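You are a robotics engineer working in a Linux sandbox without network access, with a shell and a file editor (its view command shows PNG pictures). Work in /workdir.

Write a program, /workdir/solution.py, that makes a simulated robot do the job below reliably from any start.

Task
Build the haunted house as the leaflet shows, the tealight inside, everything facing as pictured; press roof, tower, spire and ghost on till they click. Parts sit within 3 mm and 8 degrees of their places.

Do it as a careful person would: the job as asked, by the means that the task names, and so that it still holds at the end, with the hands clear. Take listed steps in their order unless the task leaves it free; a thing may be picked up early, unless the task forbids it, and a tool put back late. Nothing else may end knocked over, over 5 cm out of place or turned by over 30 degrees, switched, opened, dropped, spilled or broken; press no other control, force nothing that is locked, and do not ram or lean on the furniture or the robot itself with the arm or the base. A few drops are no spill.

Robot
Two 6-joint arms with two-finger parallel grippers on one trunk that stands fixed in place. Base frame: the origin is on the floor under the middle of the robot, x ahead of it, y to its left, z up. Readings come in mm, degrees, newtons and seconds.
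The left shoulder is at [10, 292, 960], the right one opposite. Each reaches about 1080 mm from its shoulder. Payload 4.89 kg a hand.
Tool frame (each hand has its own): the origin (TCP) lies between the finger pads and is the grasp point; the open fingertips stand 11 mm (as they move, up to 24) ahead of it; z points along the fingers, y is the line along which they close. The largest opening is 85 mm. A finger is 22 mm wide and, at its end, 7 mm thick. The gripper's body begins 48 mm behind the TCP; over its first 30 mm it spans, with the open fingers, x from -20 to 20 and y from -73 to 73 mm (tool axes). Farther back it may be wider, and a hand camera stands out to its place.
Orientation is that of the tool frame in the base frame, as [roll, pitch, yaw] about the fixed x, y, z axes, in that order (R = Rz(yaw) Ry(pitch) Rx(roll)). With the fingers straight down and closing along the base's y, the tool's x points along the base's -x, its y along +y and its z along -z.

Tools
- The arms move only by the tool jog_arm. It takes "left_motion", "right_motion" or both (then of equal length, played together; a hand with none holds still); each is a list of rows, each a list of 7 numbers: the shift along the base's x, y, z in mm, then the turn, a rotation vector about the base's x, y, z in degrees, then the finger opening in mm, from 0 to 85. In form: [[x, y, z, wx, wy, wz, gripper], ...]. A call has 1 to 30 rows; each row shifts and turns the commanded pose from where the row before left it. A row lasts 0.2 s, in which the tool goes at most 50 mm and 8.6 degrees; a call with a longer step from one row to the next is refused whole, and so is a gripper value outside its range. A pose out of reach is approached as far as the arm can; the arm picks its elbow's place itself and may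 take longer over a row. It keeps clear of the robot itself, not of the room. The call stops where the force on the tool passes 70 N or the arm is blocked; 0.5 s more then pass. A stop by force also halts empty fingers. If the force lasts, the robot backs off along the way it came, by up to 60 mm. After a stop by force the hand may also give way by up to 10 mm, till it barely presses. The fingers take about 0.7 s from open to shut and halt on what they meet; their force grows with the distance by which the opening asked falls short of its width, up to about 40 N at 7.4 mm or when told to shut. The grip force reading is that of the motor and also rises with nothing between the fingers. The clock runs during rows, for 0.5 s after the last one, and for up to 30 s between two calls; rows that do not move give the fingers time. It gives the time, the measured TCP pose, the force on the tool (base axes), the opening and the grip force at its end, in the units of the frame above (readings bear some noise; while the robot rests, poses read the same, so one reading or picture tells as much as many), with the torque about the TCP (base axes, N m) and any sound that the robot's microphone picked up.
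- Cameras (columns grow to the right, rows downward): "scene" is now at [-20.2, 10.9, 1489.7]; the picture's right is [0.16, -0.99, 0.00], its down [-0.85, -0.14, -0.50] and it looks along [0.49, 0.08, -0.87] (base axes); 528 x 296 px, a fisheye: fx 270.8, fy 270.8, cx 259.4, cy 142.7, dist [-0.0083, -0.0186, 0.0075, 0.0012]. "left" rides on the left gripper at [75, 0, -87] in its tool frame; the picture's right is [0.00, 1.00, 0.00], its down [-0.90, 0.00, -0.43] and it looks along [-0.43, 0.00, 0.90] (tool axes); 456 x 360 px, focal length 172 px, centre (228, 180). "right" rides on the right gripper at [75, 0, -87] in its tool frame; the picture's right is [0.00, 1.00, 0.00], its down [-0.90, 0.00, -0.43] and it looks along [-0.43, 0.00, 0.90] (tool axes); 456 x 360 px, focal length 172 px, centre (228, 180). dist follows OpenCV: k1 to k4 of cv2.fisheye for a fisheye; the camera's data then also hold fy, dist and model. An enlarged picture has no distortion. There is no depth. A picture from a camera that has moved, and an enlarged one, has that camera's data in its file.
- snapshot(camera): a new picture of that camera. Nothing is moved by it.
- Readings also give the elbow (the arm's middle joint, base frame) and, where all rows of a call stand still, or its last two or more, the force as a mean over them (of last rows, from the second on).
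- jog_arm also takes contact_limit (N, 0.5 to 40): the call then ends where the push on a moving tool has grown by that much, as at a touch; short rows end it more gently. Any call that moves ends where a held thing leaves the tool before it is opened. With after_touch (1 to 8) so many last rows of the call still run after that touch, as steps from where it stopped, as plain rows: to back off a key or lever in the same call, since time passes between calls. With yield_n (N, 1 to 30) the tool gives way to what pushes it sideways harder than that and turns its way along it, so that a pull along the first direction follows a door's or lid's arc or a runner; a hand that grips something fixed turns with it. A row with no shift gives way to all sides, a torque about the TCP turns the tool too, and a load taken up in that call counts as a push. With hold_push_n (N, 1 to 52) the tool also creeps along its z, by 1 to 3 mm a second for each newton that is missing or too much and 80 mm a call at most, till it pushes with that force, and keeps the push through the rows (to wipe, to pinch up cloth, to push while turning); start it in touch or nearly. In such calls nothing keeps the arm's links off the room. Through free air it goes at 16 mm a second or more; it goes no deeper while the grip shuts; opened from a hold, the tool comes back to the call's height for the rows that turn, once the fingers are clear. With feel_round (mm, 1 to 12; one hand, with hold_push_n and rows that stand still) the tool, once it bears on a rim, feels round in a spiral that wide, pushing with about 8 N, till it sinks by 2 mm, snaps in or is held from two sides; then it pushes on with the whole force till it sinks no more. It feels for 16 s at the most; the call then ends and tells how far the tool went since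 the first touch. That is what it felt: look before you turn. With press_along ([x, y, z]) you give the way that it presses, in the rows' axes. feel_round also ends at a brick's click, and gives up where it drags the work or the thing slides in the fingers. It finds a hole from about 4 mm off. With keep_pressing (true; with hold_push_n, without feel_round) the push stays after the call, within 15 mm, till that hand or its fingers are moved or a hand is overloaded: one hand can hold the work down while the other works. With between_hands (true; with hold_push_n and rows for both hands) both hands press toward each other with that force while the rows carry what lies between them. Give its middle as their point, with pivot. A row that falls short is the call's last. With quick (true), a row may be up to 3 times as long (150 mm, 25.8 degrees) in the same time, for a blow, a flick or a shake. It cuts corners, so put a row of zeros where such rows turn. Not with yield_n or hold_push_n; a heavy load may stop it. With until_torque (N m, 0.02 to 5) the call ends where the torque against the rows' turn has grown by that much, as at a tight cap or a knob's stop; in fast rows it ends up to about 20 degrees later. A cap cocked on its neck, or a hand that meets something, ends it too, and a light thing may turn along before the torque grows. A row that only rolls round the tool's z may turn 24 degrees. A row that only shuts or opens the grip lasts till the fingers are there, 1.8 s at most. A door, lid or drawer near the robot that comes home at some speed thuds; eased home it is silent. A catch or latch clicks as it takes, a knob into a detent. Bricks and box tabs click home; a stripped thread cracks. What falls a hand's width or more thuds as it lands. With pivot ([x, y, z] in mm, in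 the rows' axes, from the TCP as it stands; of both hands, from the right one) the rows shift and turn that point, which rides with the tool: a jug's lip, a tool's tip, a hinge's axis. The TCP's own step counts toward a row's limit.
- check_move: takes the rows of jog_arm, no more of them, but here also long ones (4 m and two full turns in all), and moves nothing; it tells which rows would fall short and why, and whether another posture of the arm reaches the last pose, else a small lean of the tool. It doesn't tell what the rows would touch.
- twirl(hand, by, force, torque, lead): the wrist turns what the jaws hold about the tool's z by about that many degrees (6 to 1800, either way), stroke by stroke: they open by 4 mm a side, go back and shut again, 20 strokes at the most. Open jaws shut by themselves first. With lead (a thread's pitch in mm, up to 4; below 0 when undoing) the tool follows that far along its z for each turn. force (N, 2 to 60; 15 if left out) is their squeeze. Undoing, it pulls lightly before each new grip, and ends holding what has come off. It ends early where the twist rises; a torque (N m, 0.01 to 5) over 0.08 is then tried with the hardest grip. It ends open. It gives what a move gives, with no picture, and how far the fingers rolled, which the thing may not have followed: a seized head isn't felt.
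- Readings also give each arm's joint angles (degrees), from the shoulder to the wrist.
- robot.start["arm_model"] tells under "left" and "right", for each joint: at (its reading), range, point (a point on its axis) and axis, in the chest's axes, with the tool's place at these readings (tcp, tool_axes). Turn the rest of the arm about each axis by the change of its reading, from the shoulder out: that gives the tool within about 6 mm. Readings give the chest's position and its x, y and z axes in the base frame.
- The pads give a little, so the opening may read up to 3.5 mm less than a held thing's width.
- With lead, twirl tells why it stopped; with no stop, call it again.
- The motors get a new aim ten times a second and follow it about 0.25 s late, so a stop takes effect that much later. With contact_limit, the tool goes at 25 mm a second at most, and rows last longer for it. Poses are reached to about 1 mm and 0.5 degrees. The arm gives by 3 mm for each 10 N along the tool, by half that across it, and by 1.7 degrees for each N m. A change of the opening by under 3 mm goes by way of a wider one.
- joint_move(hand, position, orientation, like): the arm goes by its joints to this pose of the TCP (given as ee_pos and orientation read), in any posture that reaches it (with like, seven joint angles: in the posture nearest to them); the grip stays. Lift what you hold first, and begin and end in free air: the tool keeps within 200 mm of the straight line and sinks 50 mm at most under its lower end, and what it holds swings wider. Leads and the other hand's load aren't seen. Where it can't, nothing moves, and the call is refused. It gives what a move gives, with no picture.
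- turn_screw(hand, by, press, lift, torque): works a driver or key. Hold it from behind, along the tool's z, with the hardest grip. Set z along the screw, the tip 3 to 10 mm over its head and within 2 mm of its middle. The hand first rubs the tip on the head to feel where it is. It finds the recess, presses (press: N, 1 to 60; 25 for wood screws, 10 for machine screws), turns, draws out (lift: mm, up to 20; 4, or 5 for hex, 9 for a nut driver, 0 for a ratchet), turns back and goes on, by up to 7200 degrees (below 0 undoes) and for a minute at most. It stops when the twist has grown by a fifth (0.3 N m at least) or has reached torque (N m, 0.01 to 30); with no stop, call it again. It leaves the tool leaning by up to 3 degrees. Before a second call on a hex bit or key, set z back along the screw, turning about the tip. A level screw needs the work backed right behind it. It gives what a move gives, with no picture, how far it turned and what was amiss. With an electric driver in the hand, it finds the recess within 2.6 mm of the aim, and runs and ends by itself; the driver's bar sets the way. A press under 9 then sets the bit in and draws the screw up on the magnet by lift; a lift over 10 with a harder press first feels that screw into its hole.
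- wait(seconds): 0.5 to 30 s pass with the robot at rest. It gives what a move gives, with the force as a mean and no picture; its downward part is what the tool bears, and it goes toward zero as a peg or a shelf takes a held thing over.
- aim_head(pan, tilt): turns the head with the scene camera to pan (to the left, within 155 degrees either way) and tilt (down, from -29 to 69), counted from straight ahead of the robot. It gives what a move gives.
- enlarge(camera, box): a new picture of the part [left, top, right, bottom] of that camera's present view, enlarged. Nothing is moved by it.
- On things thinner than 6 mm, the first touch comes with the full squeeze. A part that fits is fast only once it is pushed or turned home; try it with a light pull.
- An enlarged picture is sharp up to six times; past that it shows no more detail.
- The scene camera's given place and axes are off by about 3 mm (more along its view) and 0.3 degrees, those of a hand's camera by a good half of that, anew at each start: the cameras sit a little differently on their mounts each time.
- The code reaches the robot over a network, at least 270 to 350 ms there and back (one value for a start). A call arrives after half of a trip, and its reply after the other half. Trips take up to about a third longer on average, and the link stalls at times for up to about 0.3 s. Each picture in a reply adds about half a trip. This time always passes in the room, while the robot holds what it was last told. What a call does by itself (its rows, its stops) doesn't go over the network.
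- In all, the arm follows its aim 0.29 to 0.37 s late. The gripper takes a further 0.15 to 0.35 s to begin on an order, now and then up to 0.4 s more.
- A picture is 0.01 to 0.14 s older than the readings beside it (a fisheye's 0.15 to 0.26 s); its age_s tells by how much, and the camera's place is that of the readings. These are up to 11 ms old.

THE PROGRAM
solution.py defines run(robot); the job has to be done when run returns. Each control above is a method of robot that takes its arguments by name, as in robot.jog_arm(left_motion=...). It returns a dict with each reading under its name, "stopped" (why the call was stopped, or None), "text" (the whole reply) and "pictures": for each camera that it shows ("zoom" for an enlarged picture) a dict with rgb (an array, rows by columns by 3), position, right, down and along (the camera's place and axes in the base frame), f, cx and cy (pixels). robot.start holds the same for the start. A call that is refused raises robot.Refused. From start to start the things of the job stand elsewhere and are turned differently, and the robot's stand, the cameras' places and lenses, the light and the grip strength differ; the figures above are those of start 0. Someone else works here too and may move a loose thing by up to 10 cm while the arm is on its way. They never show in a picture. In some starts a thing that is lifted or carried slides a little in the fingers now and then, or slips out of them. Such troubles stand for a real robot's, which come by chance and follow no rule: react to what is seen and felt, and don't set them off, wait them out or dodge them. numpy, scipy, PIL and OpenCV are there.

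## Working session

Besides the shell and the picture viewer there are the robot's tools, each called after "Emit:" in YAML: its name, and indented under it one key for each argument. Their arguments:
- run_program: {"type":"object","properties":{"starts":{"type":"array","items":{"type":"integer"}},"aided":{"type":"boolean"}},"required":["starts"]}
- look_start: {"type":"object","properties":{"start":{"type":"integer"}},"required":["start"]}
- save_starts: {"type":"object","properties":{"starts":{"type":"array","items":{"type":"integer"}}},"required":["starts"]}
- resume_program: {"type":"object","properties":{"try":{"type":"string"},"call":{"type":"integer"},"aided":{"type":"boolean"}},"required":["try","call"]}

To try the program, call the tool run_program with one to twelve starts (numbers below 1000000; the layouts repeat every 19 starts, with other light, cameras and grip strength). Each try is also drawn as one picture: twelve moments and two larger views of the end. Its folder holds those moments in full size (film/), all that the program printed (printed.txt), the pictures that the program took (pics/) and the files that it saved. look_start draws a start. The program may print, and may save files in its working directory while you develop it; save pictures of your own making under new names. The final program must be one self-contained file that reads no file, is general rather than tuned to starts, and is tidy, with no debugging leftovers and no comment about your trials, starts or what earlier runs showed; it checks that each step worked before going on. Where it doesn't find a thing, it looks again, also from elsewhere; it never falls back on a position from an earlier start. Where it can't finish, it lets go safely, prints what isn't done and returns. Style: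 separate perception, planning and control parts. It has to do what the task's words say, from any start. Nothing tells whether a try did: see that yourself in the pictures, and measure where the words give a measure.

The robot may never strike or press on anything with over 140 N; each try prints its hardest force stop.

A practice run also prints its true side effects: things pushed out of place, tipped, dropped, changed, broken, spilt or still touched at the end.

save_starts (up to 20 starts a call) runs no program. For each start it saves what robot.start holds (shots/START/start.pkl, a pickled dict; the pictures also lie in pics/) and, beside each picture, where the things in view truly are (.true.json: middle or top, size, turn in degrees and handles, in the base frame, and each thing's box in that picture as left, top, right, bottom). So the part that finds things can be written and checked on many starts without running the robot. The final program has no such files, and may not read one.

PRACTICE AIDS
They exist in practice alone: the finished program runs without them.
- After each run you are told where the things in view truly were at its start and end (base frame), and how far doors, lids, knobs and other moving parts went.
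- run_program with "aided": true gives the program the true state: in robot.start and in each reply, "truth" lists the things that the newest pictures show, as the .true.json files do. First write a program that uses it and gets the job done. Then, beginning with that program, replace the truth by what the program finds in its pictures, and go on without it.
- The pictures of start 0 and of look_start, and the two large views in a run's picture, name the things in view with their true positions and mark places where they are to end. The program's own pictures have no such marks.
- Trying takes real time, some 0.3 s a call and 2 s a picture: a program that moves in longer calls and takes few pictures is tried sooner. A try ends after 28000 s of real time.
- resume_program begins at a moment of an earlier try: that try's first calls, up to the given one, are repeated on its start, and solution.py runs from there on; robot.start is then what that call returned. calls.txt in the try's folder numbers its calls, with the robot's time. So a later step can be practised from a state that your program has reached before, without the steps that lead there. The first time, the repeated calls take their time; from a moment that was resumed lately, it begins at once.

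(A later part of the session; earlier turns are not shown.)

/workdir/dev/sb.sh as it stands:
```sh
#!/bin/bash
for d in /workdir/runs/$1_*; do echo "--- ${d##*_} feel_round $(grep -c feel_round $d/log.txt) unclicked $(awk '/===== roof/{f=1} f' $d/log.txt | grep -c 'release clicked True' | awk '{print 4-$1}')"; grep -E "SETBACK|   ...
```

Emit:
run_program:
  starts: [97,98,99,100,101,102,103,104,105,106,107,108]

```text
start 97: the program ran to its end; ended at 859 s after 399 calls; force stops 0; side effects: none; picture: runs/037_start97/film.png
truly, at the start (base frame, mm): house base middle [770.0, -286.0, 780.0], turned -4.0 degrees; door wall middle [738.0, -138.0, 778.0], turned -90.0 degrees; window wall middle [783.0, -138.0, 778.0], turned -90.0 degrees; window wall middle [828.0, -138.0, 778.0], turned -90.0 degrees; window wall middle [873.0, -138.0, 778.0], turned -90.0 degrees; battery tealight middle [952.0, -186.0, 757.0], turned 146.0 degrees; house roof middle [755.0, -513.0, 768.0], turned 20.0 degrees; house tower middle [956.0, -387.0, 762.0], turned -54.0 degrees; tower spire middle [621.0, -138.0, 770.0], turned -177.0 degrees; yard ghost middle [912.0, -576.0, 761.0], turned 109.0 degrees; grinning pumpkin middle [686.0, 22.0, 755.0], turned -76.0 degrees; top hat middle [681.0, 107.0, 753.0], turned -90.0 degrees; raven middle [660.0, 184.0, 757.0], turned -102.0 degrees; toy candle middle [788.0, 52.0, 770.0], turned -90.0 degrees; picket fence middle [831.0, 14.0, 766.0], turned -90.0 degrees; picket fence middle [831.0, 90.0, 766.0], turned -90.0 degrees
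truly, at the end (base frame, mm): house base middle [733.0, -341.0, 780.0], turned -2.0 degrees; door wall middle [708.0, -363.0, 785.0], turned 178.0 degrees; window wall middle [677.0, -328.0, 785.0], turned 88.0 degrees; window wall middle [711.0, -296.0, 785.0], turned 178.0 degrees; window wall middle [743.0, -331.0, 785.0], turned 88.0 degrees; battery tealight middle [710.0, -330.0, 767.0], turned 149.0 degrees; house roof middle [710.0, -330.0, 842.0], turned 88.0 degrees; house tower middle [710.0, -330.0, 885.0], turned -92.0 degrees; tower spire middle [710.0, -330.0, 931.0], turned -179.0 degrees; yard ghost middle [784.0, -373.0, 771.0], turned -2.0 degrees; raven middle [660.0, 184.0, 757.0], turned -102.0 degrees
The haunted house is built.

start 98: the program ran to its end; ended at 704 s after 339 calls; force stops 0; side effects: none; picture: runs/037_start98/film.png
truly, at the start (base frame, mm): house base middle [561.0, -254.0, 780.0], turned 61.0 degrees; door wall middle [538.0, -88.0, 778.0], turned -90.0 degrees; window wall middle [583.0, -88.0, 778.0], turned -90.0 degrees; window wall middle [628.0, -88.0, 778.0], turned -90.0 degrees; window wall middle [673.0, -88.0, 778.0], turned -90.0 degrees; battery tealight middle [536.0, 3.0, 757.0], turned 10.0 degrees; house roof middle [683.0, -426.0, 768.0], turned 83.0 degrees; house tower middle [464.0, -42.0, 762.0], turned 96.0 degrees; tower spire middle [541.0, -430.0, 770.0], turned 133.0 degrees; yard ghost middle [729.0, -148.0, 761.0], turned -53.0 degrees; picket fence middle [631.0, 64.0, 766.0], turned -90.0 degrees; toy candle middle [588.0, 102.0, 770.0], turned -90.0 degrees; grave cross middle [686.0, 64.0, 779.0], turned -90.0 degrees; grinning pumpkin middle [486.0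, 72.0, 755.0], turned -76.0 degrees; picket fence middle [631.0, 140.0, 766.0], turned -90.0 degrees; gravestone middle [686.0, 140.0, 776.0], turned -90.0 degrees
truly, at the end (base frame, mm): house base middle [490.0, -296.0, 780.0], turned 62.0 degrees; door wall middle [499.0, -327.0, 785.0], turned -118.0 degrees; window wall middle [454.0, -341.0, 785.0], turned 152.0 degrees; window wall middle [440.0, -296.0, 785.0], turned -118.0 degrees; window wall middle [485.0, -283.0, 785.0], turned 152.0 degrees; battery tealight middle [470.0, -312.0, 767.0], turned -79.0 degrees; house roof middle [469.0, -312.0, 842.0], turned -28.0 degrees; house tower middle [469.0, -312.0, 885.0], turned 62.0 degrees; tower spire middle [469.0, -312.0, 931.0], turned -150.0 degrees; yard ghost middle [541.0, -264.0, 771.0], turned 61.0 degrees; raven middle [460.0, 234.0, 757.0], turned -102.0 degrees; graveyard plinth middle [601.0, 307.0, 771.0], turned -90.0 degrees; arm bone middle [665.0, 455.0, 768.0], turned 180.0 degrees; arm bone middle [665.0, 493.0, 768.0], turned 180.0 degrees; leg bone middle [664.0, 531.0, 767.0], turned 180.0 degrees; top hat middle [481.0, 157.0, 753.0], turned -90.0 degrees
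The haunted house is built.

start 99: the program ran to its end; ended at 672 s after 333 calls; force stops 0; side effects: none; picture: runs/037_start99/film.png
truly, at the start (base frame, mm): house base middle [735.0, -320.0, 780.0], turned 92.0 degrees; door wall middle [688.0, -188.0, 778.0], turned -90.0 degrees; window wall middle [733.0, -188.0, 778.0], turned -90.0 degrees; window wall middle [778.0, -188.0, 778.0], turned -90.0 degrees; window wall middle [823.0, -188.0, 778.0], turned -90.0 degrees; battery tealight middle [610.0, -175.0, 757.0], turned 158.0 degrees; house roof middle [776.0, -534.0, 768.0], turned 0.0 degrees; house tower middle [592.0, -493.0, 762.0], turned 70.0 degrees; tower spire middle [643.0, -597.0, 770.0], turned -119.0 degrees; yard ghost middle [931.0, -334.0, 761.0], turned 0.0 degrees; grinning pumpkin middle [636.0, -28.0, 755.0], turned -76.0 degrees; top hat middle [631.0, 57.0, 753.0], turned -90.0 degrees; raven middle [610.0, 134.0, 757.0], turned -102.0 degrees; toy candle middle [738.0, 2.0, 770.0], turned -90.0 degrees; picket fence middle [781.0, -36.0, 766.0], turned -90.0 degrees; picket fence middle [781.0, 40.0, 766.0], turned -90.0 degrees
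truly, at the end (base frame, mm): house base middle [736.0, -318.0, 780.0], turned 93.0 degrees; door wall middle [761.0, -341.0, 785.0], turned 93.0 degrees; window wall middle [729.0, -376.0, 785.0], turned -177.0 degrees; window wall middle [694.0, -344.0, 785.0], turned 93.0 degrees; window wall middle [726.0, -310.0, 785.0], turned -177.0 degrees; battery tealight middle [728.0, -343.0, 767.0], turned 146.0 degrees; house roof middle [727.0, -343.0, 842.0], turned 3.0 degrees; house tower middle [727.0, -343.0, 885.0], turned 92.0 degrees; tower spire middle [727.0, -343.0, 931.0], turned -26.0 degrees; yard ghost middle [765.0, -265.0, 771.0], turned 93.0 degrees; grinning pumpkin middle [636.0, -28.0, 755.0], turned -76.0 degrees
The haunted house is built.

start 100: the program ran to its end; ended at 849 s after 390 calls; force stops 0; side effects: none; picture: runs/037_start100/film.png
truly, at the start (base frame, mm): house base middle [788.0, -233.0, 780.0], turned -163.0 degrees; door wall middle [638.0, -88.0, 778.0], turned -90.0 degrees; window wall middle [683.0, -88.0, 778.0], turned -90.0 degrees; window wall middle [728.0, -88.0, 778.0], turned -90.0 degrees; window wall middle [773.0, -88.0, 778.0], turned -90.0 degrees; battery tealight middle [542.0, -43.0, 757.0], turned 109.0 degrees; house roof middle [604.0, -244.0, 768.0], turned -149.0 degrees; house tower middle [610.0, -391.0, 762.0], turned 100.0 degrees; tower spire middle [729.0, -389.0, 770.0], turned -93.0 degrees; yard ghost middle [684.0, -497.0, 761.0], turned 4.0 degrees; toy candle middle [688.0, 102.0, 770.0], turned -90.0 degrees; picket fence middle [731.0, 64.0, 766.0], turned -90.0 degrees; grinning pumpkin middle [586.0, 72.0, 755.0], turned -76.0 degrees; picket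 fence middle [731.0, 140.0, 766.0], turned -90.0 degrees; grave cross middle [786.0, 64.0, 779.0], turned -90.0 degrees; top hat middle [581.0, 157.0, 753.0], turned -90.0 degrees
truly, at the end (base frame, mm): house base middle [752.0, -212.0, 780.0], turned -161.0 degrees; door wall middle [767.0, -182.0, 785.0], turned -161.0 degrees; window wall middle [809.0, -203.0, 785.0], turned 109.0 degrees; window wall middle [789.0, -245.0, 785.0], turned -162.0 degrees; window wall middle [747.0, -224.0, 785.0], turned 109.0 degrees; battery tealight middle [778.0, -213.0, 767.0], turned 98.0 degrees; house roof middle [778.0, -213.0, 842.0], turned -161.0 degrees; house tower middle [778.0, -213.0, 885.0], turned 109.0 degrees; tower spire middle [778.0, -213.0, 931.0], turned -74.0 degrees; yard ghost middle [693.0, -199.0, 771.0], turned -161.0 degrees; raven middle [560.0, 234.0, 757.0], turned -102.0 degrees; graveyard plinth middle [701.0, 307.0, 771.0], turned -90.0 degrees; top hat middle [581.0, 157.0, 753.0], turned -90.0 degrees; grinning pumpkin middle [586.0, 72.0, 755.0], turned -76.0 degrees
The haunted house is built.

start 101: the program ran to its end; ended at 748 s after 360 calls; force stops 0; side effects: none; picture: runs/037_start101/film.png
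truly, at the start (base frame, mm): house base middle [765.0, -259.0, 780.0], turned -144.0 degrees; door wall middle [739.0, -88.0, 778.0], turned -90.0 degrees; window wall middle [784.0, -88.0, 778.0], turned -90.0 degrees; window wall middle [829.0, -88.0, 778.0], turned -90.0 degrees; window wall middle [874.0, -88.0, 778.0], turned -90.0 degrees; battery tealight middle [880.0, -7.0, 757.0], turned 169.0 degrees; house roof middle [869.0, -436.0, 768.0], turned -151.0 degrees; house tower middle [911.0, -214.0, 762.0], turned -119.0 degrees; tower spire middle [629.0, -415.0, 770.0], turned -124.0 degrees; yard ghost middle [599.0, -332.0, 761.0], turned 136.0 degrees; grinning pumpkin middle [686.0, 72.0, 755.0], turned -76.0 degrees; top hat middle [681.0, 157.0, 753.0], turned -90.0 degrees; toy candle middle [788.0, 102.0, 770.0], turned -90.0 degrees; picket fence middle [831.0, 64.0, 766.0], turned -90.0 degrees; raven middle [660.0, 234.0, 757.0], turned -102.0 degrees; picket fence middle [831.0, 140.0, 766.0], turned -90.0 degrees
truly, at the end (base frame, mm): house base middle [761.0, -257.0, 780.0], turned -144.0 degrees; door wall middle [767.0, -225.0, 785.0], turned -144.0 degrees; window wall middle [813.0, -231.0, 785.0], turned 126.0 degrees; window wall middle [806.0, -278.0, 785.0], turned -144.0 degrees; window wall middle [760.0, -271.0, 785.0], turned 126.0 degrees; battery tealight middle [787.0, -251.0, 767.0], turned 131.0 degrees; house roof middle [786.0, -251.0, 842.0], turned -54.0 degrees; house tower middle [786.0, -251.0, 885.0], turned -54.0 degrees; tower spire middle [786.0, -251.0, 931.0], turned -89.0 degrees; yard ghost middle [701.0, -263.0, 771.0], turned -144.0 degrees; raven middle [660.0, 234.0, 757.0], turned -102.0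 degrees
The haunted house is built.

start 102: the program ran to its end; ended at 834 s after 376 calls; force stops 0; side effects: none; picture: runs/037_start102/film.png
truly, at the start (base frame, mm): house base middle [740.0, -269.0, 780.0], turned -84.0 degrees; door wall middle [739.0, -88.0, 778.0], turned -90.0 degrees; window wall middle [784.0, -88.0, 778.0], turned -90.0 degrees; window wall middle [829.0, -88.0, 778.0], turned -90.0 degrees; window wall middle [874.0, -88.0, 778.0], turned -90.0 degrees; battery tealight middle [795.0, -408.0, 757.0], turned 92.0 degrees; house roof middle [894.0, -309.0, 768.0], turned -74.0 degrees; house tower middle [655.0, -102.0, 762.0], turned 156.0 degrees; tower spire middle [656.0, -490.0, 770.0], turned 126.0 degrees; yard ghost middle [823.0, -524.0, 761.0], turned 40.0 degrees; grinning pumpkin middle [686.0, 72.0, 755.0], turned -76.0 degrees; top hat middle [681.0, 157.0, 753.0], turned -90.0 degrees; toy candle middle [788.0, 102.0, 770.0], turned -90.0 degrees; raven middle [660.0, 234.0, 757.0], turned -102.0 degrees; picket fence middle [831.0, 64.0, 766.0], turned -90.0 degrees; picket fence middle [831.0, 140.0, 766.0], turned -90.0 degrees
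truly, at the end (base frame, mm): house base middle [741.0, -268.0, 780.0], turned -83.0 degrees; door wall middle [715.0, -246.0, 785.0], turned 97.0 degrees; window wall middle [744.0, -209.0, 785.0], turned -173.0 degrees; window wall middle [781.0, -238.0, 785.0], turned 97.0 degrees; window wall middle [752.0, -275.0, 785.0], turned -173.0 degrees; battery tealight middle [749.0, -242.0, 767.0], turned 99.0 degrees; house roof middle [748.0, -243.0, 842.0], turned -83.0 degrees; house tower middle [748.0, -243.0, 885.0], turned -173.0 degrees; tower spire middle [748.0, -243.0, 931.0], turned -152.0 degrees; yard ghost middle [717.0, -323.0, 771.0], turned -83.0 degrees; raven middle [660.0, 234.0, 757.0], turned -102.0 degrees
The haunted house is built.

start 103: the program ran to its end; ended at 662 s after 334 calls; force stops 0; side effects: none; picture: runs/037_start103/film.png
truly, at the start (base frame, mm): house base middle [634.0, -399.0, 780.0], turned 178.0 degrees; door wall middle [539.0, -188.0, 778.0], turned -90.0 degrees; window wall middle [584.0, -188.0, 778.0], turned -90.0 degrees; window wall middle [629.0, -188.0, 778.0], turned -90.0 degrees; window wall middle [674.0, -188.0, 778.0], turned -90.0 degrees; battery tealight middle [439.0, -584.0, 757.0], turned 16.0 degrees; house roof middle [592.0, -562.0, 768.0], turned 45.0 degrees; house tower middle [487.0, -349.0, 762.0], turned 85.0 degrees; tower spire middle [435.0, -210.0, 770.0], turned -144.0 degrees; yard ghost middle [399.0, -334.0, 761.0], turned -130.0 degrees; toy candle middle [588.0, 2.0, 770.0], turned -90.0 degrees; picket fence middle [631.0, -36.0, 766.0], turned -90.0 degrees; grave cross middle [686.0, -36.0, 779.0], turned -90.0 degrees; picket fence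 middle [631.0, 40.0, 766.0], turned -90.0 degrees; gravestone middle [686.0, 40.0, 776.0], turned -90.0 degrees; grinning pumpkin middle [486.0, -28.0, 755.0], turned -76.0 degrees
truly, at the end (base frame, mm): house base middle [635.0, -399.0, 780.0], turned 179.0 degrees; door wall middle [659.0, -376.0, 785.0], turned 179.0 degrees; window wall middle [691.0, -410.0, 785.0], turned 89.0 degrees; window wall middle [658.0, -442.0, 785.0], turned 179.0 degrees; window wall middle [625.0, -408.0, 785.0], turned 89.0 degrees; house roof middle [658.0, -409.0, 842.0], turned 89.0 degrees; house tower middle [658.0, -409.0, 885.0], turned 89.0 degrees; tower spire middle [658.0, -409.0, 931.0], turned -160.0 degrees; yard ghost middle [583.0, -367.0, 771.0], turned 179.0 degrees; leg bone middle [664.0, 431.0, 767.0], turned -180.0 degrees; leg bone middle [664.0, 469.0, 767.0], turned 180.0 degrees; arm bone middle [665.0, 393.0, 768.0], turned 180.0 degrees; arm bone middle [665.0, 355.0, 768.0], turned 180.0 degrees; graveyard plinth middle [601.0, 207.0, 771.0], turned -90.0 degrees; raven middle [460.0, 134.0, 757.0], turned -102.0 degrees; picket fence middle [631.0, -36.0, 766.0], turned -90.0 degrees
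The haunted house is built.

start 104: the program ran to its end; ended at 667 s after 320 calls; force stops 0; side effects: none; picture: runs/037_start104/film.png
truly, at the start (base frame, mm): house base middle [702.0, -298.0, 780.0], turned -107.0 degrees; door wall middle [689.0, -138.0, 778.0], turned -90.0 degrees; window wall middle [734.0, -138.0, 778.0], turned -90.0 degrees; window wall middle [779.0, -138.0, 778.0], turned -90.0 degrees; window wall middle [824.0, -138.0, 778.0], turned -90.0 degrees; battery tealight middle [636.0, -525.0, 757.0], turned 75.0 degrees; house roof middle [846.0, -540.0, 768.0], turned -158.0 degrees; house tower middle [567.0, -230.0, 762.0], turned -156.0 degrees; tower spire middle [641.0, -446.0, 770.0], turned -75.0 degrees; yard ghost middle [863.0, -360.0, 761.0], turned 100.0 degrees; grinning pumpkin middle [636.0, 22.0, 755.0], turned -76.0 degrees; top hat middle [631.0, 107.0, 753.0], turned -90.0 degrees; toy candle middle [738.0, 52.0, 770.0], turned -90.0 degrees; raven middle [610.0, 184.0, 757.0], turned -102.0 degrees; picket fence middle [781.0, 14.0, 766.0], turned -90.0 degrees; picket fence middle [781.0, 90.0, 766.0], turned -90.0 degrees
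truly, at the end (base frame, mm): house base middle [701.0, -299.0, 780.0], turned -107.0 degrees; door wall middle [686.0, -269.0, 785.0], turned -107.0 degrees; window wall middle [728.0, -247.0, 785.0], turned 163.0 degrees; window wall middle [749.0, -289.0, 785.0], turned -107.0 degrees; window wall middle [708.0, -310.0, 785.0], turned 163.0 degrees; house roof middle [718.0, -279.0, 842.0], turned -108.0 degrees; house tower middle [718.0, -279.0, 885.0], turned 162.0 degrees; tower spire middle [718.0, -279.0, 931.0], turned -92.0 degrees; yard ghost middle [657.0, -339.0, 771.0], turned -107.0 degrees; raven middle [610.0, 184.0, 757.0], turned -102.0 degrees
The haunted house is built.

start 105: the program ran to its end; ended at 771 s after 363 calls; force stops 0; side effects: none; picture: runs/037_start105/film.png
truly, at the start (base frame, mm): house base middle [743.0, -243.0, 780.0], turned 91.0 degrees; door wall middle [689.0, -88.0, 778.0], turned -90.0 degrees; window wall middle [734.0, -88.0, 778.0], turned -90.0 degrees; window wall middle [779.0, -88.0, 778.0], turned -90.0 degrees; window wall middle [824.0, -88.0, 778.0], turned -90.0 degrees; battery tealight middle [606.0, -92.0, 757.0], turned -116.0 degrees; house roof middle [745.0, -436.0, 768.0], turned 84.0 degrees; house tower middle [584.0, -480.0, 762.0], turned 124.0 degrees; tower spire middle [609.0, -274.0, 770.0], turned -160.0 degrees; yard ghost middle [851.0, -171.0, 761.0], turned -37.0 degrees; grinning pumpkin middle [636.0, 72.0, 755.0], turned -76.0 degrees; top hat middle [631.0, 157.0, 753.0], turned -90.0 degrees; toy candle middle [738.0, 102.0, 770.0], turned -90.0 degrees; raven middle [610.0, 234.0, 757.0], turned -102.0 degrees; picket fence middle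 [781.0, 64.0, 766.0], turned -90.0 degrees; picket fence middle [781.0, 140.0, 766.0], turned -90.0 degrees
truly, at the end (base frame, mm): house base middle [742.0, -246.0, 780.0], turned 91.0 degrees; door wall middle [765.0, -269.0, 785.0], turned 91.0 degrees; window wall middle [733.0, -303.0, 785.0], turned -179.0 degrees; window wall middle [699.0, -270.0, 785.0], turned -89.0 degrees; window wall middle [731.0, -237.0, 785.0], turned -179.0 degrees; battery tealight middle [733.0, -269.0, 767.0], turned -145.0 degrees; house roof middle [732.0, -270.0, 842.0], turned 1.0 degrees; house tower middle [732.0, -270.0, 885.0], turned -179.0 degrees; tower spire middle [732.0, -270.0, 931.0], turned -174.0 degrees; yard ghost middle [771.0, -193.0, 771.0], turned 90.0 degrees; raven middle [610.0, 234.0, 757.0], turned -102.0 degrees; top hat middle [631.0, 157.0, 753.0], turned -90.0 degrees
The haunted house is built.

start 106: the program ran to its end; ended at 727 s after 353 calls; force stops 0; side effects: none; picture: runs/037_start106/film.png
truly, at the start (base frame, mm): house base middle [696.0, -256.0, 780.0], turned -91.0 degrees; door wall middle [639.0, -88.0, 778.0], turned -90.0 degrees; window wall middle [684.0, -88.0, 778.0], turned -90.0 degrees; window wall middle [729.0, -88.0, 778.0], turned -90.0 degrees; window wall middle [774.0, -88.0, 778.0], turned -90.0 degrees; battery tealight middle [837.0, -196.0, 757.0], turned 37.0 degrees; house roof middle [645.0, -410.0, 768.0], turned -176.0 degrees; house tower middle [819.0, -374.0, 762.0], turned 44.0 degrees; tower spire middle [530.0, -339.0, 770.0], turned -94.0 degrees; yard ghost middle [564.0, -35.0, 761.0], turned 125.0 degrees; grinning pumpkin middle [586.0, 72.0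, 755.0], turned -76.0 degrees; toy candle middle [688.0, 102.0, 770.0], turned -90.0 degrees; top hat middle [581.0, 157.0, 753.0], turned -90.0 degrees; picket fence middle [731.0, 64.0, 766.0], turned -90.0 degrees; grave cross middle [786.0, 64.0, 779.0], turned -90.0 degrees; picket fence middle [731.0, 140.0, 766.0], turned -90.0 degrees
truly, at the end (base frame, mm): house base middle [725.0, -212.0, 780.0], turned -92.0 degrees; door wall middle [702.0, -187.0, 785.0], turned -91.0 degrees; window wall middle [736.0, -155.0, 785.0], turned 179.0 degrees; window wall middle [768.0, -189.0, 785.0], turned -92.0 degrees; window wall middle [735.0, -221.0, 785.0], turned 179.0 degrees; house roof middle [736.0, -188.0, 842.0], turned 179.0 degrees; house tower middle [736.0, -188.0, 885.0], turned 88.0 degrees; tower spire middle [736.0, -188.0, 931.0], turned -95.0 degrees; yard ghost middle [693.0, -263.0, 771.0], turned -91.0 degrees; raven middle [560.0, 234.0, 757.0], turned -102.0 degrees; graveyard plinth middle [701.0, 307.0, 771.0], turned -90.0 degrees; top hat middle [581.0, 157.0, 753.0], turned -90.0 degrees; grinning pumpkin middle [586.0, 72.0, 755.0], turned -76.0 degrees
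The haunted house is built.

start 107: the program ran to its end; ended at 678 s after 334 calls; force stops 0; side effects: none; picture: runs/037_start107/film.png
truly, at the start (base frame, mm): house base middle [683.0, -296.0, 780.0], turned 100.0 degrees; door wall middle [689.0, -138.0, 778.0], turned -90.0 degrees; window wall middle [734.0, -138.0, 778.0], turned -90.0 degrees; window wall middle [779.0, -138.0, 778.0], turned -90.0 degrees; window wall middle [824.0, -138.0, 778.0], turned -90.0 degrees; battery tealight middle [747.0, -437.0, 757.0], turned 69.0 degrees; house roof middle [883.0, -232.0, 768.0], turned 91.0 degrees; house tower middle [676.0, -510.0, 762.0], turned 118.0 degrees; tower spire middle [844.0, -375.0, 770.0], turned 120.0 degrees; yard ghost middle [686.0, -580.0, 761.0], turned -105.0 degrees; top hat middle [631.0, 107.0, 753.0], turned -90.0 degrees; raven middle [610.0, 184.0, 757.0], turned -102.0 degrees; grinning pumpkin middle [636.0, 22.0, 755.0], turned -76.0 degrees; toy candle middle [738.0, 52.0, 770.0], turned -90.0 degrees; picket fence middle [781.0, 90.0, 766.0], turned -90.0 degrees; picket fence middle [781.0, 14.0, 766.0], turned -90.0 degrees
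truly, at the end (base frame, mm): house base middle [679.0, -296.0, 780.0], turned 98.0 degrees; door wall middle [705.0, -316.0, 785.0], turned 98.0 degrees; window wall middle [677.0, -353.0, 785.0], turned -172.0 degrees; window wall middle [640.0, -325.0, 785.0], turned 98.0 degrees; battery tealight middle [673.0, -321.0, 767.0], turned 77.0 degrees; house roof middle [672.0, -321.0, 842.0], turned 98.0 degrees; house tower middle [672.0, -321.0, 885.0], turned -172.0 degrees; tower spire middle [672.0, -321.0, 931.0], turned 128.0 degrees; yard ghost middle [702.0, -240.0, 771.0], turned 98.0 degrees; raven middle [610.0, 184.0, 757.0], turned -102.0 degrees
The haunted house is built.

start 108: the program ran to its end; ended at 682 s after 350 calls; force stops 0; side effects: none; picture: runs/037_start108/film.png
truly, at the start (base frame, mm): house base middle [853.0, -283.0, 780.0], turned -5.0 degrees; door wall middle [739.0, -88.0, 778.0], turned -90.0 degrees; window wall middle [784.0, -88.0, 778.0], turned -90.0 degrees; window wall middle [829.0, -88.0, 778.0], turned -90.0 degrees; window wall middle [874.0, -88.0, 778.0], turned -90.0 degrees; battery tealight middle [614.0, -244.0, 757.0], turned 126.0 degrees; house roof middle [794.0, -460.0, 768.0], turned 179.0 degrees; house tower middle [881.0, -406.0, 762.0], turned -5.0 degrees; tower spire middle [705.0, -211.0, 770.0], turned -124.0 degrees; yard ghost middle [786.0, -173.0, 761.0], turned 76.0 degrees; grinning pumpkin middle [686.0, 72.0, 755.0], turned -76.0 degrees; top hat middle [681.0, 157.0, 753.0], turned -90.0 degrees; toy candle middle [788.0, 102.0, 770.0], turned -90.0 degrees; picket fence middle [831.0, 64.0, 766.0], turned -90.0 degrees; raven middle [660.0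, 234.0, 757.0], turned -102.0 degrees; picket fence middle [831.0, 140.0, 766.0], turned -90.0 degrees
truly, at the end (base frame, mm): house base middle [850.0, -283.0, 780.0], turned -4.0 degrees; door wall middle [825.0, -304.0, 785.0], turned 176.0 degrees; window wall middle [794.0, -269.0, 785.0], turned -94.0 degrees; window wall middle [829.0, -239.0, 785.0], turned 176.0 degrees; window wall middle [860.0, -274.0, 785.0], turned -94.0 degrees; battery tealight middle [828.0, -271.0, 767.0], turned 113.0 degrees; house roof middle [827.0, -272.0, 842.0], turned -94.0 degrees; house tower middle [827.0, -272.0, 885.0], turned -4.0 degrees; tower spire middle [827.0, -272.0, 931.0], turned -128.0 degrees; yard ghost middle [900.0, -318.0, 771.0], turned -3.0 degrees; raven middle [660.0, 234.0, 757.0], turned -102.0 degrees
The haunted house is built.
```

```bash
cd /workdir && dev/sb.sh 037; grep -c measure_gripped runs/037_start97/log.txt; grep -h measure_gripped runs/037_*/log.txt | awk '{print $0}' | sed 's/.*share/share/' | sort -k2,2n | head -12
```

```text
--- start100 feel_round 0 unclicked 0
!!! SETBACK 70.0 the views of the base disagree
--- start101 feel_round 1 unclicked 0
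--- start102 feel_round 0 unclicked 0
--- start103 feel_round 0 unclicked 0
--- start104 feel_round 0 unclicked 0
--- start105 feel_round 0 unclicked 0
!!! SETBACK 154.8 stopped in row 1 (right hand): the held thing left the tool
  locate window wall 6.4s ('[819.8 -113.8 767.3 yaw -126.2 tilt 67.7]', [815.5, -81.7, 780.6]
!!! SETBACK 468.8 the roof is not where it was
  locate roof 9.4s ('[699.8 -522.5 739.8 yaw 84.7 tilt 0.0]', [699.8, -522.5, 767.8]
--- start106 feel_round 0 unclicked 0
!!! SETBACK 575.2 the ghost is not where it was
  locate ghost 8.5s ('[562.6 -35.2 740.4 yaw 23.2 tilt 0.0]', [562.6, -35.2, 760.7]
--- start107 feel_round 0 unclicked 0
--- start108 feel_round 0 unclicked 0
--- start97 feel_round 0 unclicked 0
!!! SETBACK 118.3 the base is not where it was
--- start98 feel_round 0 unclicked 0
!!! SETBACK 109.5 the base is not where it was
--- start99 feel_round 0 unclicked 0
22
share 0.66 change [0.07, -0.05, -0.0, 0.0, -0.0, -0.16] ov049
share 0.67 change [0.07, -0.04, -0.0, 0.0, -0.0, -0.15] ov048
share 0.67 change [0.4, -0.73, 0.0, 0.0, 0.0, -0.0] ov014
share 0.68 change [0.41, -0.71, 0.0, 0.0, 0.0, 0.0] ov015
share 0.7 change [-0.02, 0.49, 0.0, 0.0, 0.0, 0.07] ov084
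share 0.7 change [0.03, 0.45, 0.0, 0.0, 0.0, 0.08] ov085
share 0.7 change [0.16, -0.89, 0.0, 0.0, -0.0, 0.0] ov006
share 0.72 change [0.16, -0.62, 0.0, 0.0, -0.0, 0.0] ov005
share 0.73 change [-0.05, 0.03, 0.0, -0.0, 0.0, 0.0] ov015
share 0.73 change [-0.06, 0.28, -0.0, 0.0, -0.0, -0.0] ov073
share 0.73 change [-0.13, 0.28, -0.0, 0.0, -0.0, -0.0] ov074
share 0.73 change [-0.24, 0.15, 0.0, -0.0, 0.0, 0.0] ov014
```

```bash
cd /workdir && cat src/a_geometry.py
```

```text
"""Builds the haunted house of the leaflet with the right arm.

Lengths are in mm, angles in degrees, poses are 4 x 4 matrices. The file has four parts:
geometry (what the kit and the hand look like), perception, planning and control.
"""
import itertools
import re
from collections import namedtuple
from functools import lru_cache

import cv2
import numpy as np
from numpy.linalg import inv, norm
from scipy.spatial import ConvexHull, QhullError
from scipy.spatial.transform import Rotation

# ======================================================================================
# Geometry
# ======================================================================================


def frame(x=0.0, y=0.0, z=0.0, yaw=0.0):
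    c, s = np.cos(np.radians(yaw)), np.sin(np.radians(yaw))
    return np.array([[c, -s, 0, x], [s, c, 0, y], [0, 0, 1, z], [0, 0, 0, 1.0]])


def twist(vector):
    """The pose of a shift and a rotation vector."""
    pose = np.eye(4)
    pose[:3, :3] = Rotation.from_rotvec(vector[3:], degrees=True).as_matrix()
    pose[:3, 3] = vector[:3]
    return pose


def untwist(pose):
    return np.r_[pose[:3, 3], Rotation.from_matrix(pose[:3, :3]).as_rotvec(degrees=True)]


def turn(x=0.0, y=0.0, z=0.0):
    return twist([0, 0, 0, x, y, z])


def raised(pose, by):
    return frame(z=by) @ pose


def apply(pose, points):
    return np.asarray(points, float) @ pose[:3, :3].T + pose[:3, 3]


def unit(v):
    return v / np.maximum(norm(v, axis=-1, keepdims=True), 1e-9)


def wrap(angle, period=360.0):
    return (angle + period / 2) % period - period / 2


def yaw_of(pose):
    return np.degrees(np.arctan2(pose[1, 0], pose[0, 0]))


def tilt_of(pose):
    return np.degrees(np.arccos(np.clip(pose[2, 2], -1, 1)))


def rectangle(half_x, half_y, z, x=0.0, y=0.0):
    return np.array([(x + a * half_x, y + b * half_y, z) for a, b in ((-1, -1), (1, -1), (1, 1), (-1, 1))])


def ring(radius, z, count=16, x=0.0, y=0.0):
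    a = np.linspace(0, 2 * np.pi, count, endpoint=False)
    return np.c_[x + radius * np.cos(a), y + radius * np.sin(a), np.full(count, z)]


def corners(xs, ys, zs):
    return np.array(list(itertools.product(xs, ys, zs)), float)


Solid = namedtuple("Solid", "points planes colour patches")


class Shape:
    """A body made of coloured convex solids, with points along the edges that pictures show."""

    def __init__(self, step=1.5):
        self.step = step
        self.solids = []
        self.points = np.zeros((0, 3))
        self.tangents = np.zeros((0, 3))
        self.surfaces = []

    def solid(self, points, colour=None, patches=()):
        hull = ConvexHull(points)
        planes = np.unique(hull.equations.round(5), axis=0)
        self.solids.append(Solid(hull.points[hull.vertices], planes, colour, list(patches)))
        return self

    def patch(self, outline, pose, colour):
        """A marking on the last solid: its outline lies in the x-z plane of the pose and shows towards its -y."""
        points = apply(pose, np.insert(np.array(outline, float), 1, 0, axis=1))
        self.solids[-1].patches.append((points, -pose[:3, 1], colour))

    def curve(self, points, tangents):
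        self.points = np.r_[self.points, points]
        self.tangents = np.r_[self.tangents, unit(tangents)]

    def line(self, a, b, least=2):
        a, b = np.array(a, float), np.array(b, float)
        length = norm(b - a)
        end = min(0.35, 1.2 / length)
        t = np.linspace(end, 1 - end, max(least, round(length / self.step)))[:, None]
        self.curve(a + t * (b - a), np.tile(b - a, (len(t), 1)))

    def loop(self, points, least=2):
        for a, b in zip(points, np.roll(points, -1, 0)):
            self.line(a, b, least)

    def circle(self, radius, z):
        points = ring(radius, z, round(2 * np.pi * radius / self.step))
        self.curve(points, np.cross([0, 0, 1], points))

    def block(self, foot, top, colour):
        self.solid(np.r_[foot, top], colour)
        self.loop(foot, 14)
        self.loop(top, 14)
        for a, b in zip(foot, top):
            self.line(a, b)

    def surface(self, rings):
        """A smooth surface through closed rings of points; its outline depends on where it is seen from."""
        normals = unit(np.cross(np.roll(rings, -1, 1) - np.roll(rings, 1, 1), np.gradient(rings, axis=0)))
        self.surfaces.append(np.dstack([rings, normals]))

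    def lathe(self, profile, colour):
        """A convex body of revolution about z."""
        self.solid(np.concatenate([ring(r, z) for r, z in profile]), colour)
        radii, heights = np.array(profile, float).T
        way = np.r_[0, np.cumsum(np.hypot(np.diff(radii), np.diff(heights)))]
        count = max(16, round(2 * np.pi * radii.max() / self.step))
        self.surface(np.array([ring(np.interp(at, way, radii), np.interp(at, way, heights), count)
                               for at in np.linspace(0, way[-1], round(way[-1] / self.step) + 2)]))

    def vertices(self):
        return np.concatenate([solid.points for solid in self.solids])

    def skin(self, step):
        """Points all over the surface, about a step apart."""
        points = [self.vertices()]
        for solid in self.solids:
            for a, b, c in solid.points[ConvexHull(solid.points).simplices]:
                count = int(np.ceil(max(norm(b - a), norm(c - a), norm(c - b)) / step))
                i, j = np.triu_indices(count + 1)
                points.append(a + np.outer(i, b - a) / count + np.outer(j - i, c - a) / count)
        points = np.concatenate(points)
        spread = np.unique((points / (0.8 * step)).round(), axis=0, return_index=True)[1]
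        return np.r_[self.vertices(), points[spread]]

    def coloured(self, eye):
        """The corner points and colours of what shows to the eye, the low and the far first."""
        solids = self.solids if len(self.solids) < 5 else sorted(
            self.solids, key=lambda solid: (round(solid.points[:, 2].min()), -norm(solid.points.mean(0) - eye)))
        for solid in solids:
            yield solid.points, solid.colour
            yield from ((points, colour) for points, normal, colour in solid.patches if (eye - points[0]) @ normal > 0)

    def outline(self, eye):
        """Edge points and their directions for an eye given in the shape's frame."""
        points, tangents = [self.points], [self.tangents]
        for surface in self.surfaces:
            facing = np.dstack([surface, ((surface[..., :3] - eye) * surface[..., 3:]).sum(-1)])
            for a, b in ((facing, np.roll(facing, 1, 1)), (facing[1:], facing[:-1])):
                turning = a[..., 6] * b[..., 6] < 0
                a, b = a[turning], b[turning]
                rim = a + (b - a) * a[:, 6:] / (a[:, 6:] - b[:, 6:])
                points.append(rim[:, :3])
                tangents.append(unit(np.cross(rim[:, 3:6], rim[:, :3] - eye)))
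        return np.concatenate(points), np.concatenate(tangents)

    def hides(self, eye, points, margin):
        """Which points lie behind the shape, grown by margin, as seen from the eye."""
        hidden = np.zeros(len(points), bool)
        for _, planes, _, _ in self.solids:
            rate = (points - eye) @ planes[:, :3].T
            rate[np.abs(rate) < 1e-9] = 1e-9
            t = (margin - planes[:, :3] @ eye - planes[:, 3]) / rate
            hidden |= np.where(rate < 0, t, 0).max(1) < np.minimum(np.where(rate > 0, t, 1).min(1), 1)
        return hidden

    def distance(self, points):
        """A lower bound of each point's distance from the shape, negative inside."""
        return np.min([(planes[:, :3] @ points.T + planes[:, 3:]).max(0) for _, planes, _, _ in self.solids], axis=0)


def oval(radius, half_height, z, first=15, last=170, count=10):
    return [(radius * np.sin(a), z - half_height * np.cos(a)) for a in np.radians(np.linspace(first, last, count))]


def arch(half_width, foot, top, x=0.0):
    a = np.linspace(0, np.pi, 7)
    return np.r_[[(x - half_width, foot), (x + half_width, foot)],
                 np.c_[x + half_width * np.cos(a), top - half_width * (1 - np.sin(a))]]


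HOUSE = frame(-24, 10)          # the house's middle on the base; its front is towards -y
GHOST_PEG = frame(52, -30)
PLATE_TOP, POST_TOP, WALL_LINE = 10.0, 80.0, 33.0


def base_shape():
    shape = Shape(2.0)
    rims = [rectangle(78, 62, z) for z in (1.8, 8.6)]
    shape.solid(np.concatenate(rims + [rectangle(76.5, 60.5, z) for z in (0, PLATE_TOP)]), "grey")
    for rim in rims:
        shape.loop(rim)
    for y in (-26.0 - 9.5 * k for k in (1, 2, 3)):
        step = rectangle(10.85, 3.35, PLATE_TOP + 0.1, HOUSE[0, 3], y)
        shape.loop(step)
        shape.patch(step[:, :2], frame(z=PLATE_TOP) @ turn(x=-90), "white")
    section = np.array([(25.25, 25.25), (30.2, 25.25), (30.2, 28.5), (35.8, 28.5), (35.8, 25.25), (40.75, 25.25),
                        (40.75, 40.75), (25.25, 40.75), (25.25, 35.8), (28.5, 35.8), (28.5, 30.2), (25.25, 30.2)])
    for signs in itertools.product((-1, 1), repeat=2):
        post = section * signs + HOUSE[:2, 3]
        shape.solid(corners(post[[0, 6], 0], post[[0, 6], 1], (PLATE_TOP, POST_TOP)), "black")
        shape.loop(np.c_[post, np.full(len(post), POST_TOP)])
        for i in (0, 5, 6, 7):
            shape.line([*post[i], PLATE_TOP], [*post[i], POST_TOP])
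        for i in (5, 6):
            shape.line([*post[i], PLATE_TOP], [*post[i + 1], PLATE_TOP])
    shape.solid(np.r_[rectangle(4, 4, PLATE_TOP, *GHOST_PEG[:2, 3]), rectangle(4, 4, 17, *GHOST_PEG[:2, 3])], "grey")
    return shape


def tealight_shape():
    shape = Shape()
    shape.lathe([(18.9, 0), (18.9, 17.8)], "white")
    shape.circle(18.8, 17.8)
    shape.circle(18.8, 0.2)
    shape.step = 0.8
    shape.lathe(oval(3.95, 7.9, 26.1), "orange")
    return shape


def wall_shape(colour, markings):
    shape = Shape()
    shape.block(rectangle(28, 2.5, 0), rectangle(28, 2.5, 70), colour)
    for side, (outline, ink) in itertools.product((0, 180), markings):
        shape.patch(outline, frame(yaw=side) @ frame(y=-2.5), ink)
    return shape


def roof_shape():
    shape = Shape(2.0)
    for side in range(0, 360, 90):
        shape.solid(apply(frame(yaw=side), corners((41.3, 44), (-44, 44), (0, 6))), "black")
    shape.solid(np.r_[rectangle(46, 46, 6), rectangle(46, 46, 8.7), rectangle(22, 22, 35)], "black")
    shape.loop(rectangle(45.9, 45.9, 8.7))
    shape.block(rectangle(21.9, 21.9, 35), rectangle(21.9, 21.9, 49), "black")
    shape.solid(np.r_[rectangle(6, 6, 49), rectangle(6, 6, 56)], "black")
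    return shape


def tower_shape():
    shape = Shape()
    shape.block(rectangle(16.95, 16.95, 0), rectangle(16.95, 16.95, 38), "purple")
    for side in range(0, 360, 90):
        shape.patch(arch(7.5, 9, 31), frame(yaw=side) @ frame(y=-17), "yellow")
    shape.lathe([(5, 38), (5, 44)], "purple")
    return shape


def spire_shape():
    shape = Shape()
    shape.lathe([(23.95, 0), (23.95, 10), (13, 24)], "black")
    shape.lathe([(13, 24), (6.3, 40.7)], "black")
    shape.lathe([(6.3, 40.7), (2.5, 55.2)], "black")
    shape.circle(23.95, 0)
    shape.circle(23.95, 10)
    shape.step = 0.7
    shape.lathe(oval(3.1, 3.1, 61, first=30), "orange")
    return shape


def ghost_shape():
    shape, head = Shape(), oval(10.5, 10.3, 30.5, 90, 176, 17)
    folds = np.sin(7 * np.linspace(0, 2 * np.pi, 84, endpoint=False))
    skirt = [(10.5 + 3.3 * low + 1.2 * low ** 2 * folds, 30.5 * (1 - low)) for low in np.arange(1, 0.02, -1 / 30)]
    hem = [(skirt[0][0] + out, z) for out, z in ((-0.2, 0), (-0.1, 0), (0, 0), (0, 0.1))]
    shape.surface(np.array([ring(radius, z, len(folds)) for radius, z in hem + skirt[1:] + head]))
    shape.solid(np.concatenate([ring(radius, z) for radius, z in [(12.6, 0)] + head[::3]]), "white")
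    for side, radius, z in ((-23, 10.8, 31), (23, 10.8, 31), (0, 11.5, 22.5)):
        shape.patch(ring(1, 0, 8)[:, :2] * (2.0, 2.8), frame(yaw=side) @ frame(y=-radius, z=z), "black")
    return shape


def box_shape(xs, ys, zs, colour=None):
    return Shape().solid(corners(xs, ys, zs), colour)


# depth: how far the fingertips pass the centre; cost: how much worse it is than the best grip.
Pinch = namedtuple("Pinch", "centre axis width depth cost")
MAKESHIFT = 8                   # the cost of a grip that only serves to move a part clear of other things
# spin: the turn that leaves it alike; entry: how far it sinks into its seat;
# rights: the tilt that it drops back upright from; lies: its tilt when it lies on its side.
Kind = namedtuple("Kind", "shape colour spin pinches entry clicks rights lies", defaults=[90])


def pinches_round(z, width, depth, step, cost=0):
    return [Pinch((0, 0, z), axis, width, depth, cost) for axis in ring(1, 0, 360 // step)[:180 // step]]


def pinches_along(centres, width):
    return [Pinch(centre, (0, 0, 1), width, 4, MAKESHIFT) for centre in centres]


WINDOWS = [(arch(6.5, foot, foot + 23, x), "yellow") for x in (-12, 12) for foot in (4.5, 33.5)]
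DOOR = [(arch(12, 0, 38), "black"), (ring(7, 0, 8, y=52)[:, :2], "yellow")]
WALL_PINCHES = ([Pinch((x, 0, z), (0, 1, 0), 5, 10, cost)
                 for x, z, cost in ((0, 60, 0), (-18, 50, 1.25), (18, 50, 1.5), (0, 10, 1.75))]
                + [Pinch((0, 0, z), (1, 0, 0), 56, 6, cost) for z, cost in ((40, 2), (60, 2.25), (15, 2.5))]
                + [Pinch((0, 0, 35), (0, 0, 1), 70, 6, 2.75)] + pinches_along([(-16, 0, 35), (16, 0, 35)], 70)
                + [Pinch(corner, (0, 1, 0), 5, 6, MAKESHIFT) for corner in corners((-21, 21), (0,), (7, 63))])
ROOF_PINCHES = (pinches_round(42.5, 44, 6, 90) + pinches_round(53, 12, 3, 90, MAKESHIFT)
                + [Pinch(42.6 * axis + (0, 0, 2), axis, 2.7, 3, MAKESHIFT) for axis in ring(1, 0, 4)])
SPIRE_PINCHES = (pinches_round(5.5, 47.5, 4, 15) + pinches_round(42, 12, 5, 30, MAKESHIFT)
                 + pinches_round(52, 8, 4, 30, MAKESHIFT + 2))
TOWER_PINCHES = pinches_round(24, 34, 12, 90) + pinches_along(ring(13, 19, 4), 38)
TEALIGHT_PINCHES = pinches_round(12, 37.5, 6, 15) + pinches_along(ring(13, 9, 8), 18)
GHOST_PINCHES = pinches_round(18, 25, 8, 10) + pinches_round(31, 21, 4, 30, MAKESHIFT) + pinches_along([(0, 0, 20)], 41)
KINDS = {
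    "base": Kind(base_shape(), "grey", 360, [], 0, False, 0),
    "roof": Kind(roof_shape(), "black", 90, ROOF_PINCHES, 6, True, 40, 121),
    "window wall": Kind(wall_shape("purple", WINDOWS), "purple", 180, WALL_PINCHES, 70, False, 0),
    "door wall": Kind(wall_shape("orange", DOOR), "orange", 180, WALL_PINCHES, 70, False, 0),
    "spire": Kind(spire_shape(), "black", 15, SPIRE_PINCHES, 7, True, 35, 112),
    "tower": Kind(tower_shape(), "purple", 90, TOWER_PINCHES, 8, True, 25),
    "tealight": Kind(tealight_shape(), "white", 15, TEALIGHT_PINCHES, 3, False, 40),
    "ghost": Kind(ghost_shape(), "white", 360, GHOST_PINCHES, 7, True, 15),
}
ROUND = ("tealight", "spire", "ghost")
RACK = box_shape((-37, 37), (-15, 151), (-3, 17), "wood")       # about the foot of its first wall
RACK_PITCH = 45
RACK_WALLS = [(name, frame(y=RACK_PITCH * i)) for i, name in enumerate(["door wall"] + 3 * ["window wall"])]


def wall_seat(side):
    return HOUSE @ frame(yaw=side) @ frame(0, -WALL_LINE, PLATE_TOP)


LEAFLET = [("tealight", HOUSE @ frame(z=PLATE_TOP)),            # its steps, with each part's seat on the base
           ("window wall", wall_seat(90)), ("window wall", wall_seat(180)), ("window wall", wall_seat(270)),
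           ("door wall", wall_seat(0)), ("roof", HOUSE @ frame(z=74)), ("tower", HOUSE @ frame(z=123)),
           ("spire", HOUSE @ frame(z=161)), ("ghost", GHOST_PEG @ frame(z=PLATE_TOP))]


class Thing:
    def __init__(self, name, pose, shape=None):
        self.name, self.pose, self.kind = name, pose, KINDS.get(name)
        self.shape = shape or self.kind.shape
        points = self.shape.vertices()
        self.centre = (points.min(0) + points.max(0)) / 2
        self.radius = norm(points - self.centre, axis=1).max()

    @property
    def middle(self):
        return apply(self.pose, self.centre)

    @property
    def vertices(self):
        return apply(self.pose, self.shape.vertices())

    def at(self, pose):
        return Thing(self.name, pose, self.shape)

    def offset(self, goal):
        """How far the part is beside that pose and above it, and how far tilted or turned from it."""
        off, spin = inv(goal) @ self.pose, self.kind.spin
        return norm(off[:2, 3]), off[2, 3], max(tilt_of(off), abs(wrap(yaw_of(off), spin)) * (spin > 15))

    def sits(self, seat):
        beside, above, turned = self.offset(seat)
        return np.hypot(beside, above) < 2.5 and turned < 6

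    def has_entered(self, seat):
        """Whether the part is past the rim of that seat."""
        beside, above, _ = self.offset(seat)
        rim = max(1.5, 0.8 * self.kind.entry - 1, self.kind.entry - 8)
        return beside < 4 and tilt_of(self.pose) < 6 and -8 < above < rim


def merged(name, things, pose):
    """One thing made of the solids and markings of several."""
    shape = Shape()
    for thing in things:
        local = inv(pose) @ thing.pose
        for solid in thing.shape.solids:
            patches = [(apply(local, points), local[:3, :3] @ normal, ink) for points, normal, ink in solid.patches]
            shape.solid(apply(local, solid.points), solid.colour, patches)
    return Thing(name, pose, shape)


def room_around(points, things, radii=0.0, most=40.0):
    """The least distance from balls at the points to the things, if it is under most."""
    radii, squares = np.broadcast_to(radii, len(points)), np.einsum("ij,ij->i", points, points)
    for thing in things:
        middle = thing.middle
        near = squares - points @ (2 * middle) + middle @ middle < (thing.radius + max(most, 0) + radii.max()) ** 2
        if near.any():
            most = min(most, (thing.shape.distance(apply(inv(thing.pose), points[near])) - radii[near]).min())
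    return most


DOWN = turn(y=180)              # the tool with its fingers down and its camera towards the robot
CAMERA_MOUNT = np.array([[0, -0.90278, -0.43011, 75], [1, 0, 0, 0], [0, -0.43011, 0.90278, -87], [0, 0, 0, 1]])
OPEN = 85.0


def fingertip(opening):
    """How far the fingertips stand ahead of the TCP; they move on an arc."""
    return np.sqrt(57.15 ** 2 - (opening / 2 - 6.5) ** 2) - 32.7


def finger_shape(opening):
    """Both fingers with their links and the palm, in the tool frame."""
    shape, tip, half = Shape(), fingertip(opening), opening / 2
    for side in (1, -1):
        flip = [1, side, 1]
        shape.solid(corners((-11, 11), (half, half + 7), (tip, tip - 37)) * flip)
        shape.solid(corners((-8, 8), (half, half + 14), (tip - 6, tip - 37)) * flip)
        shape.solid(np.r_[corners((-19, 19), (half + 1, half + 14), (tip - 37,)),
                          corners((-14, 14), (half + 32,), (tip - 39, tip - 50)),
                          corners((-20, 20), (5, 45 + half / 2), (-70,))] * flip)
    return shape.solid(corners((-20, 20), (-38, 38), (-48, -102)))


@lru_cache(None)
def hand_points(opening):
    """Points all over the hand: fingers, body, plug, and the camera on its stalk."""
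    shape = finger_shape(opening)
    shape.solid(np.r_[ring(38, -102), ring(38, -150)])
    shape.solid(corners((-30, -56), (-17, 17), (-83, -120)))
    shape.solid(apply(CAMERA_MOUNT, corners((-14, 14), (-14, 14), (0, -27))))
    shape.solid(np.r_[corners((36,), (-5, 5), (-115, -126)), corners((70,), (-5, 5), (-102, -112))])
    return shape.skin(6.0)
```

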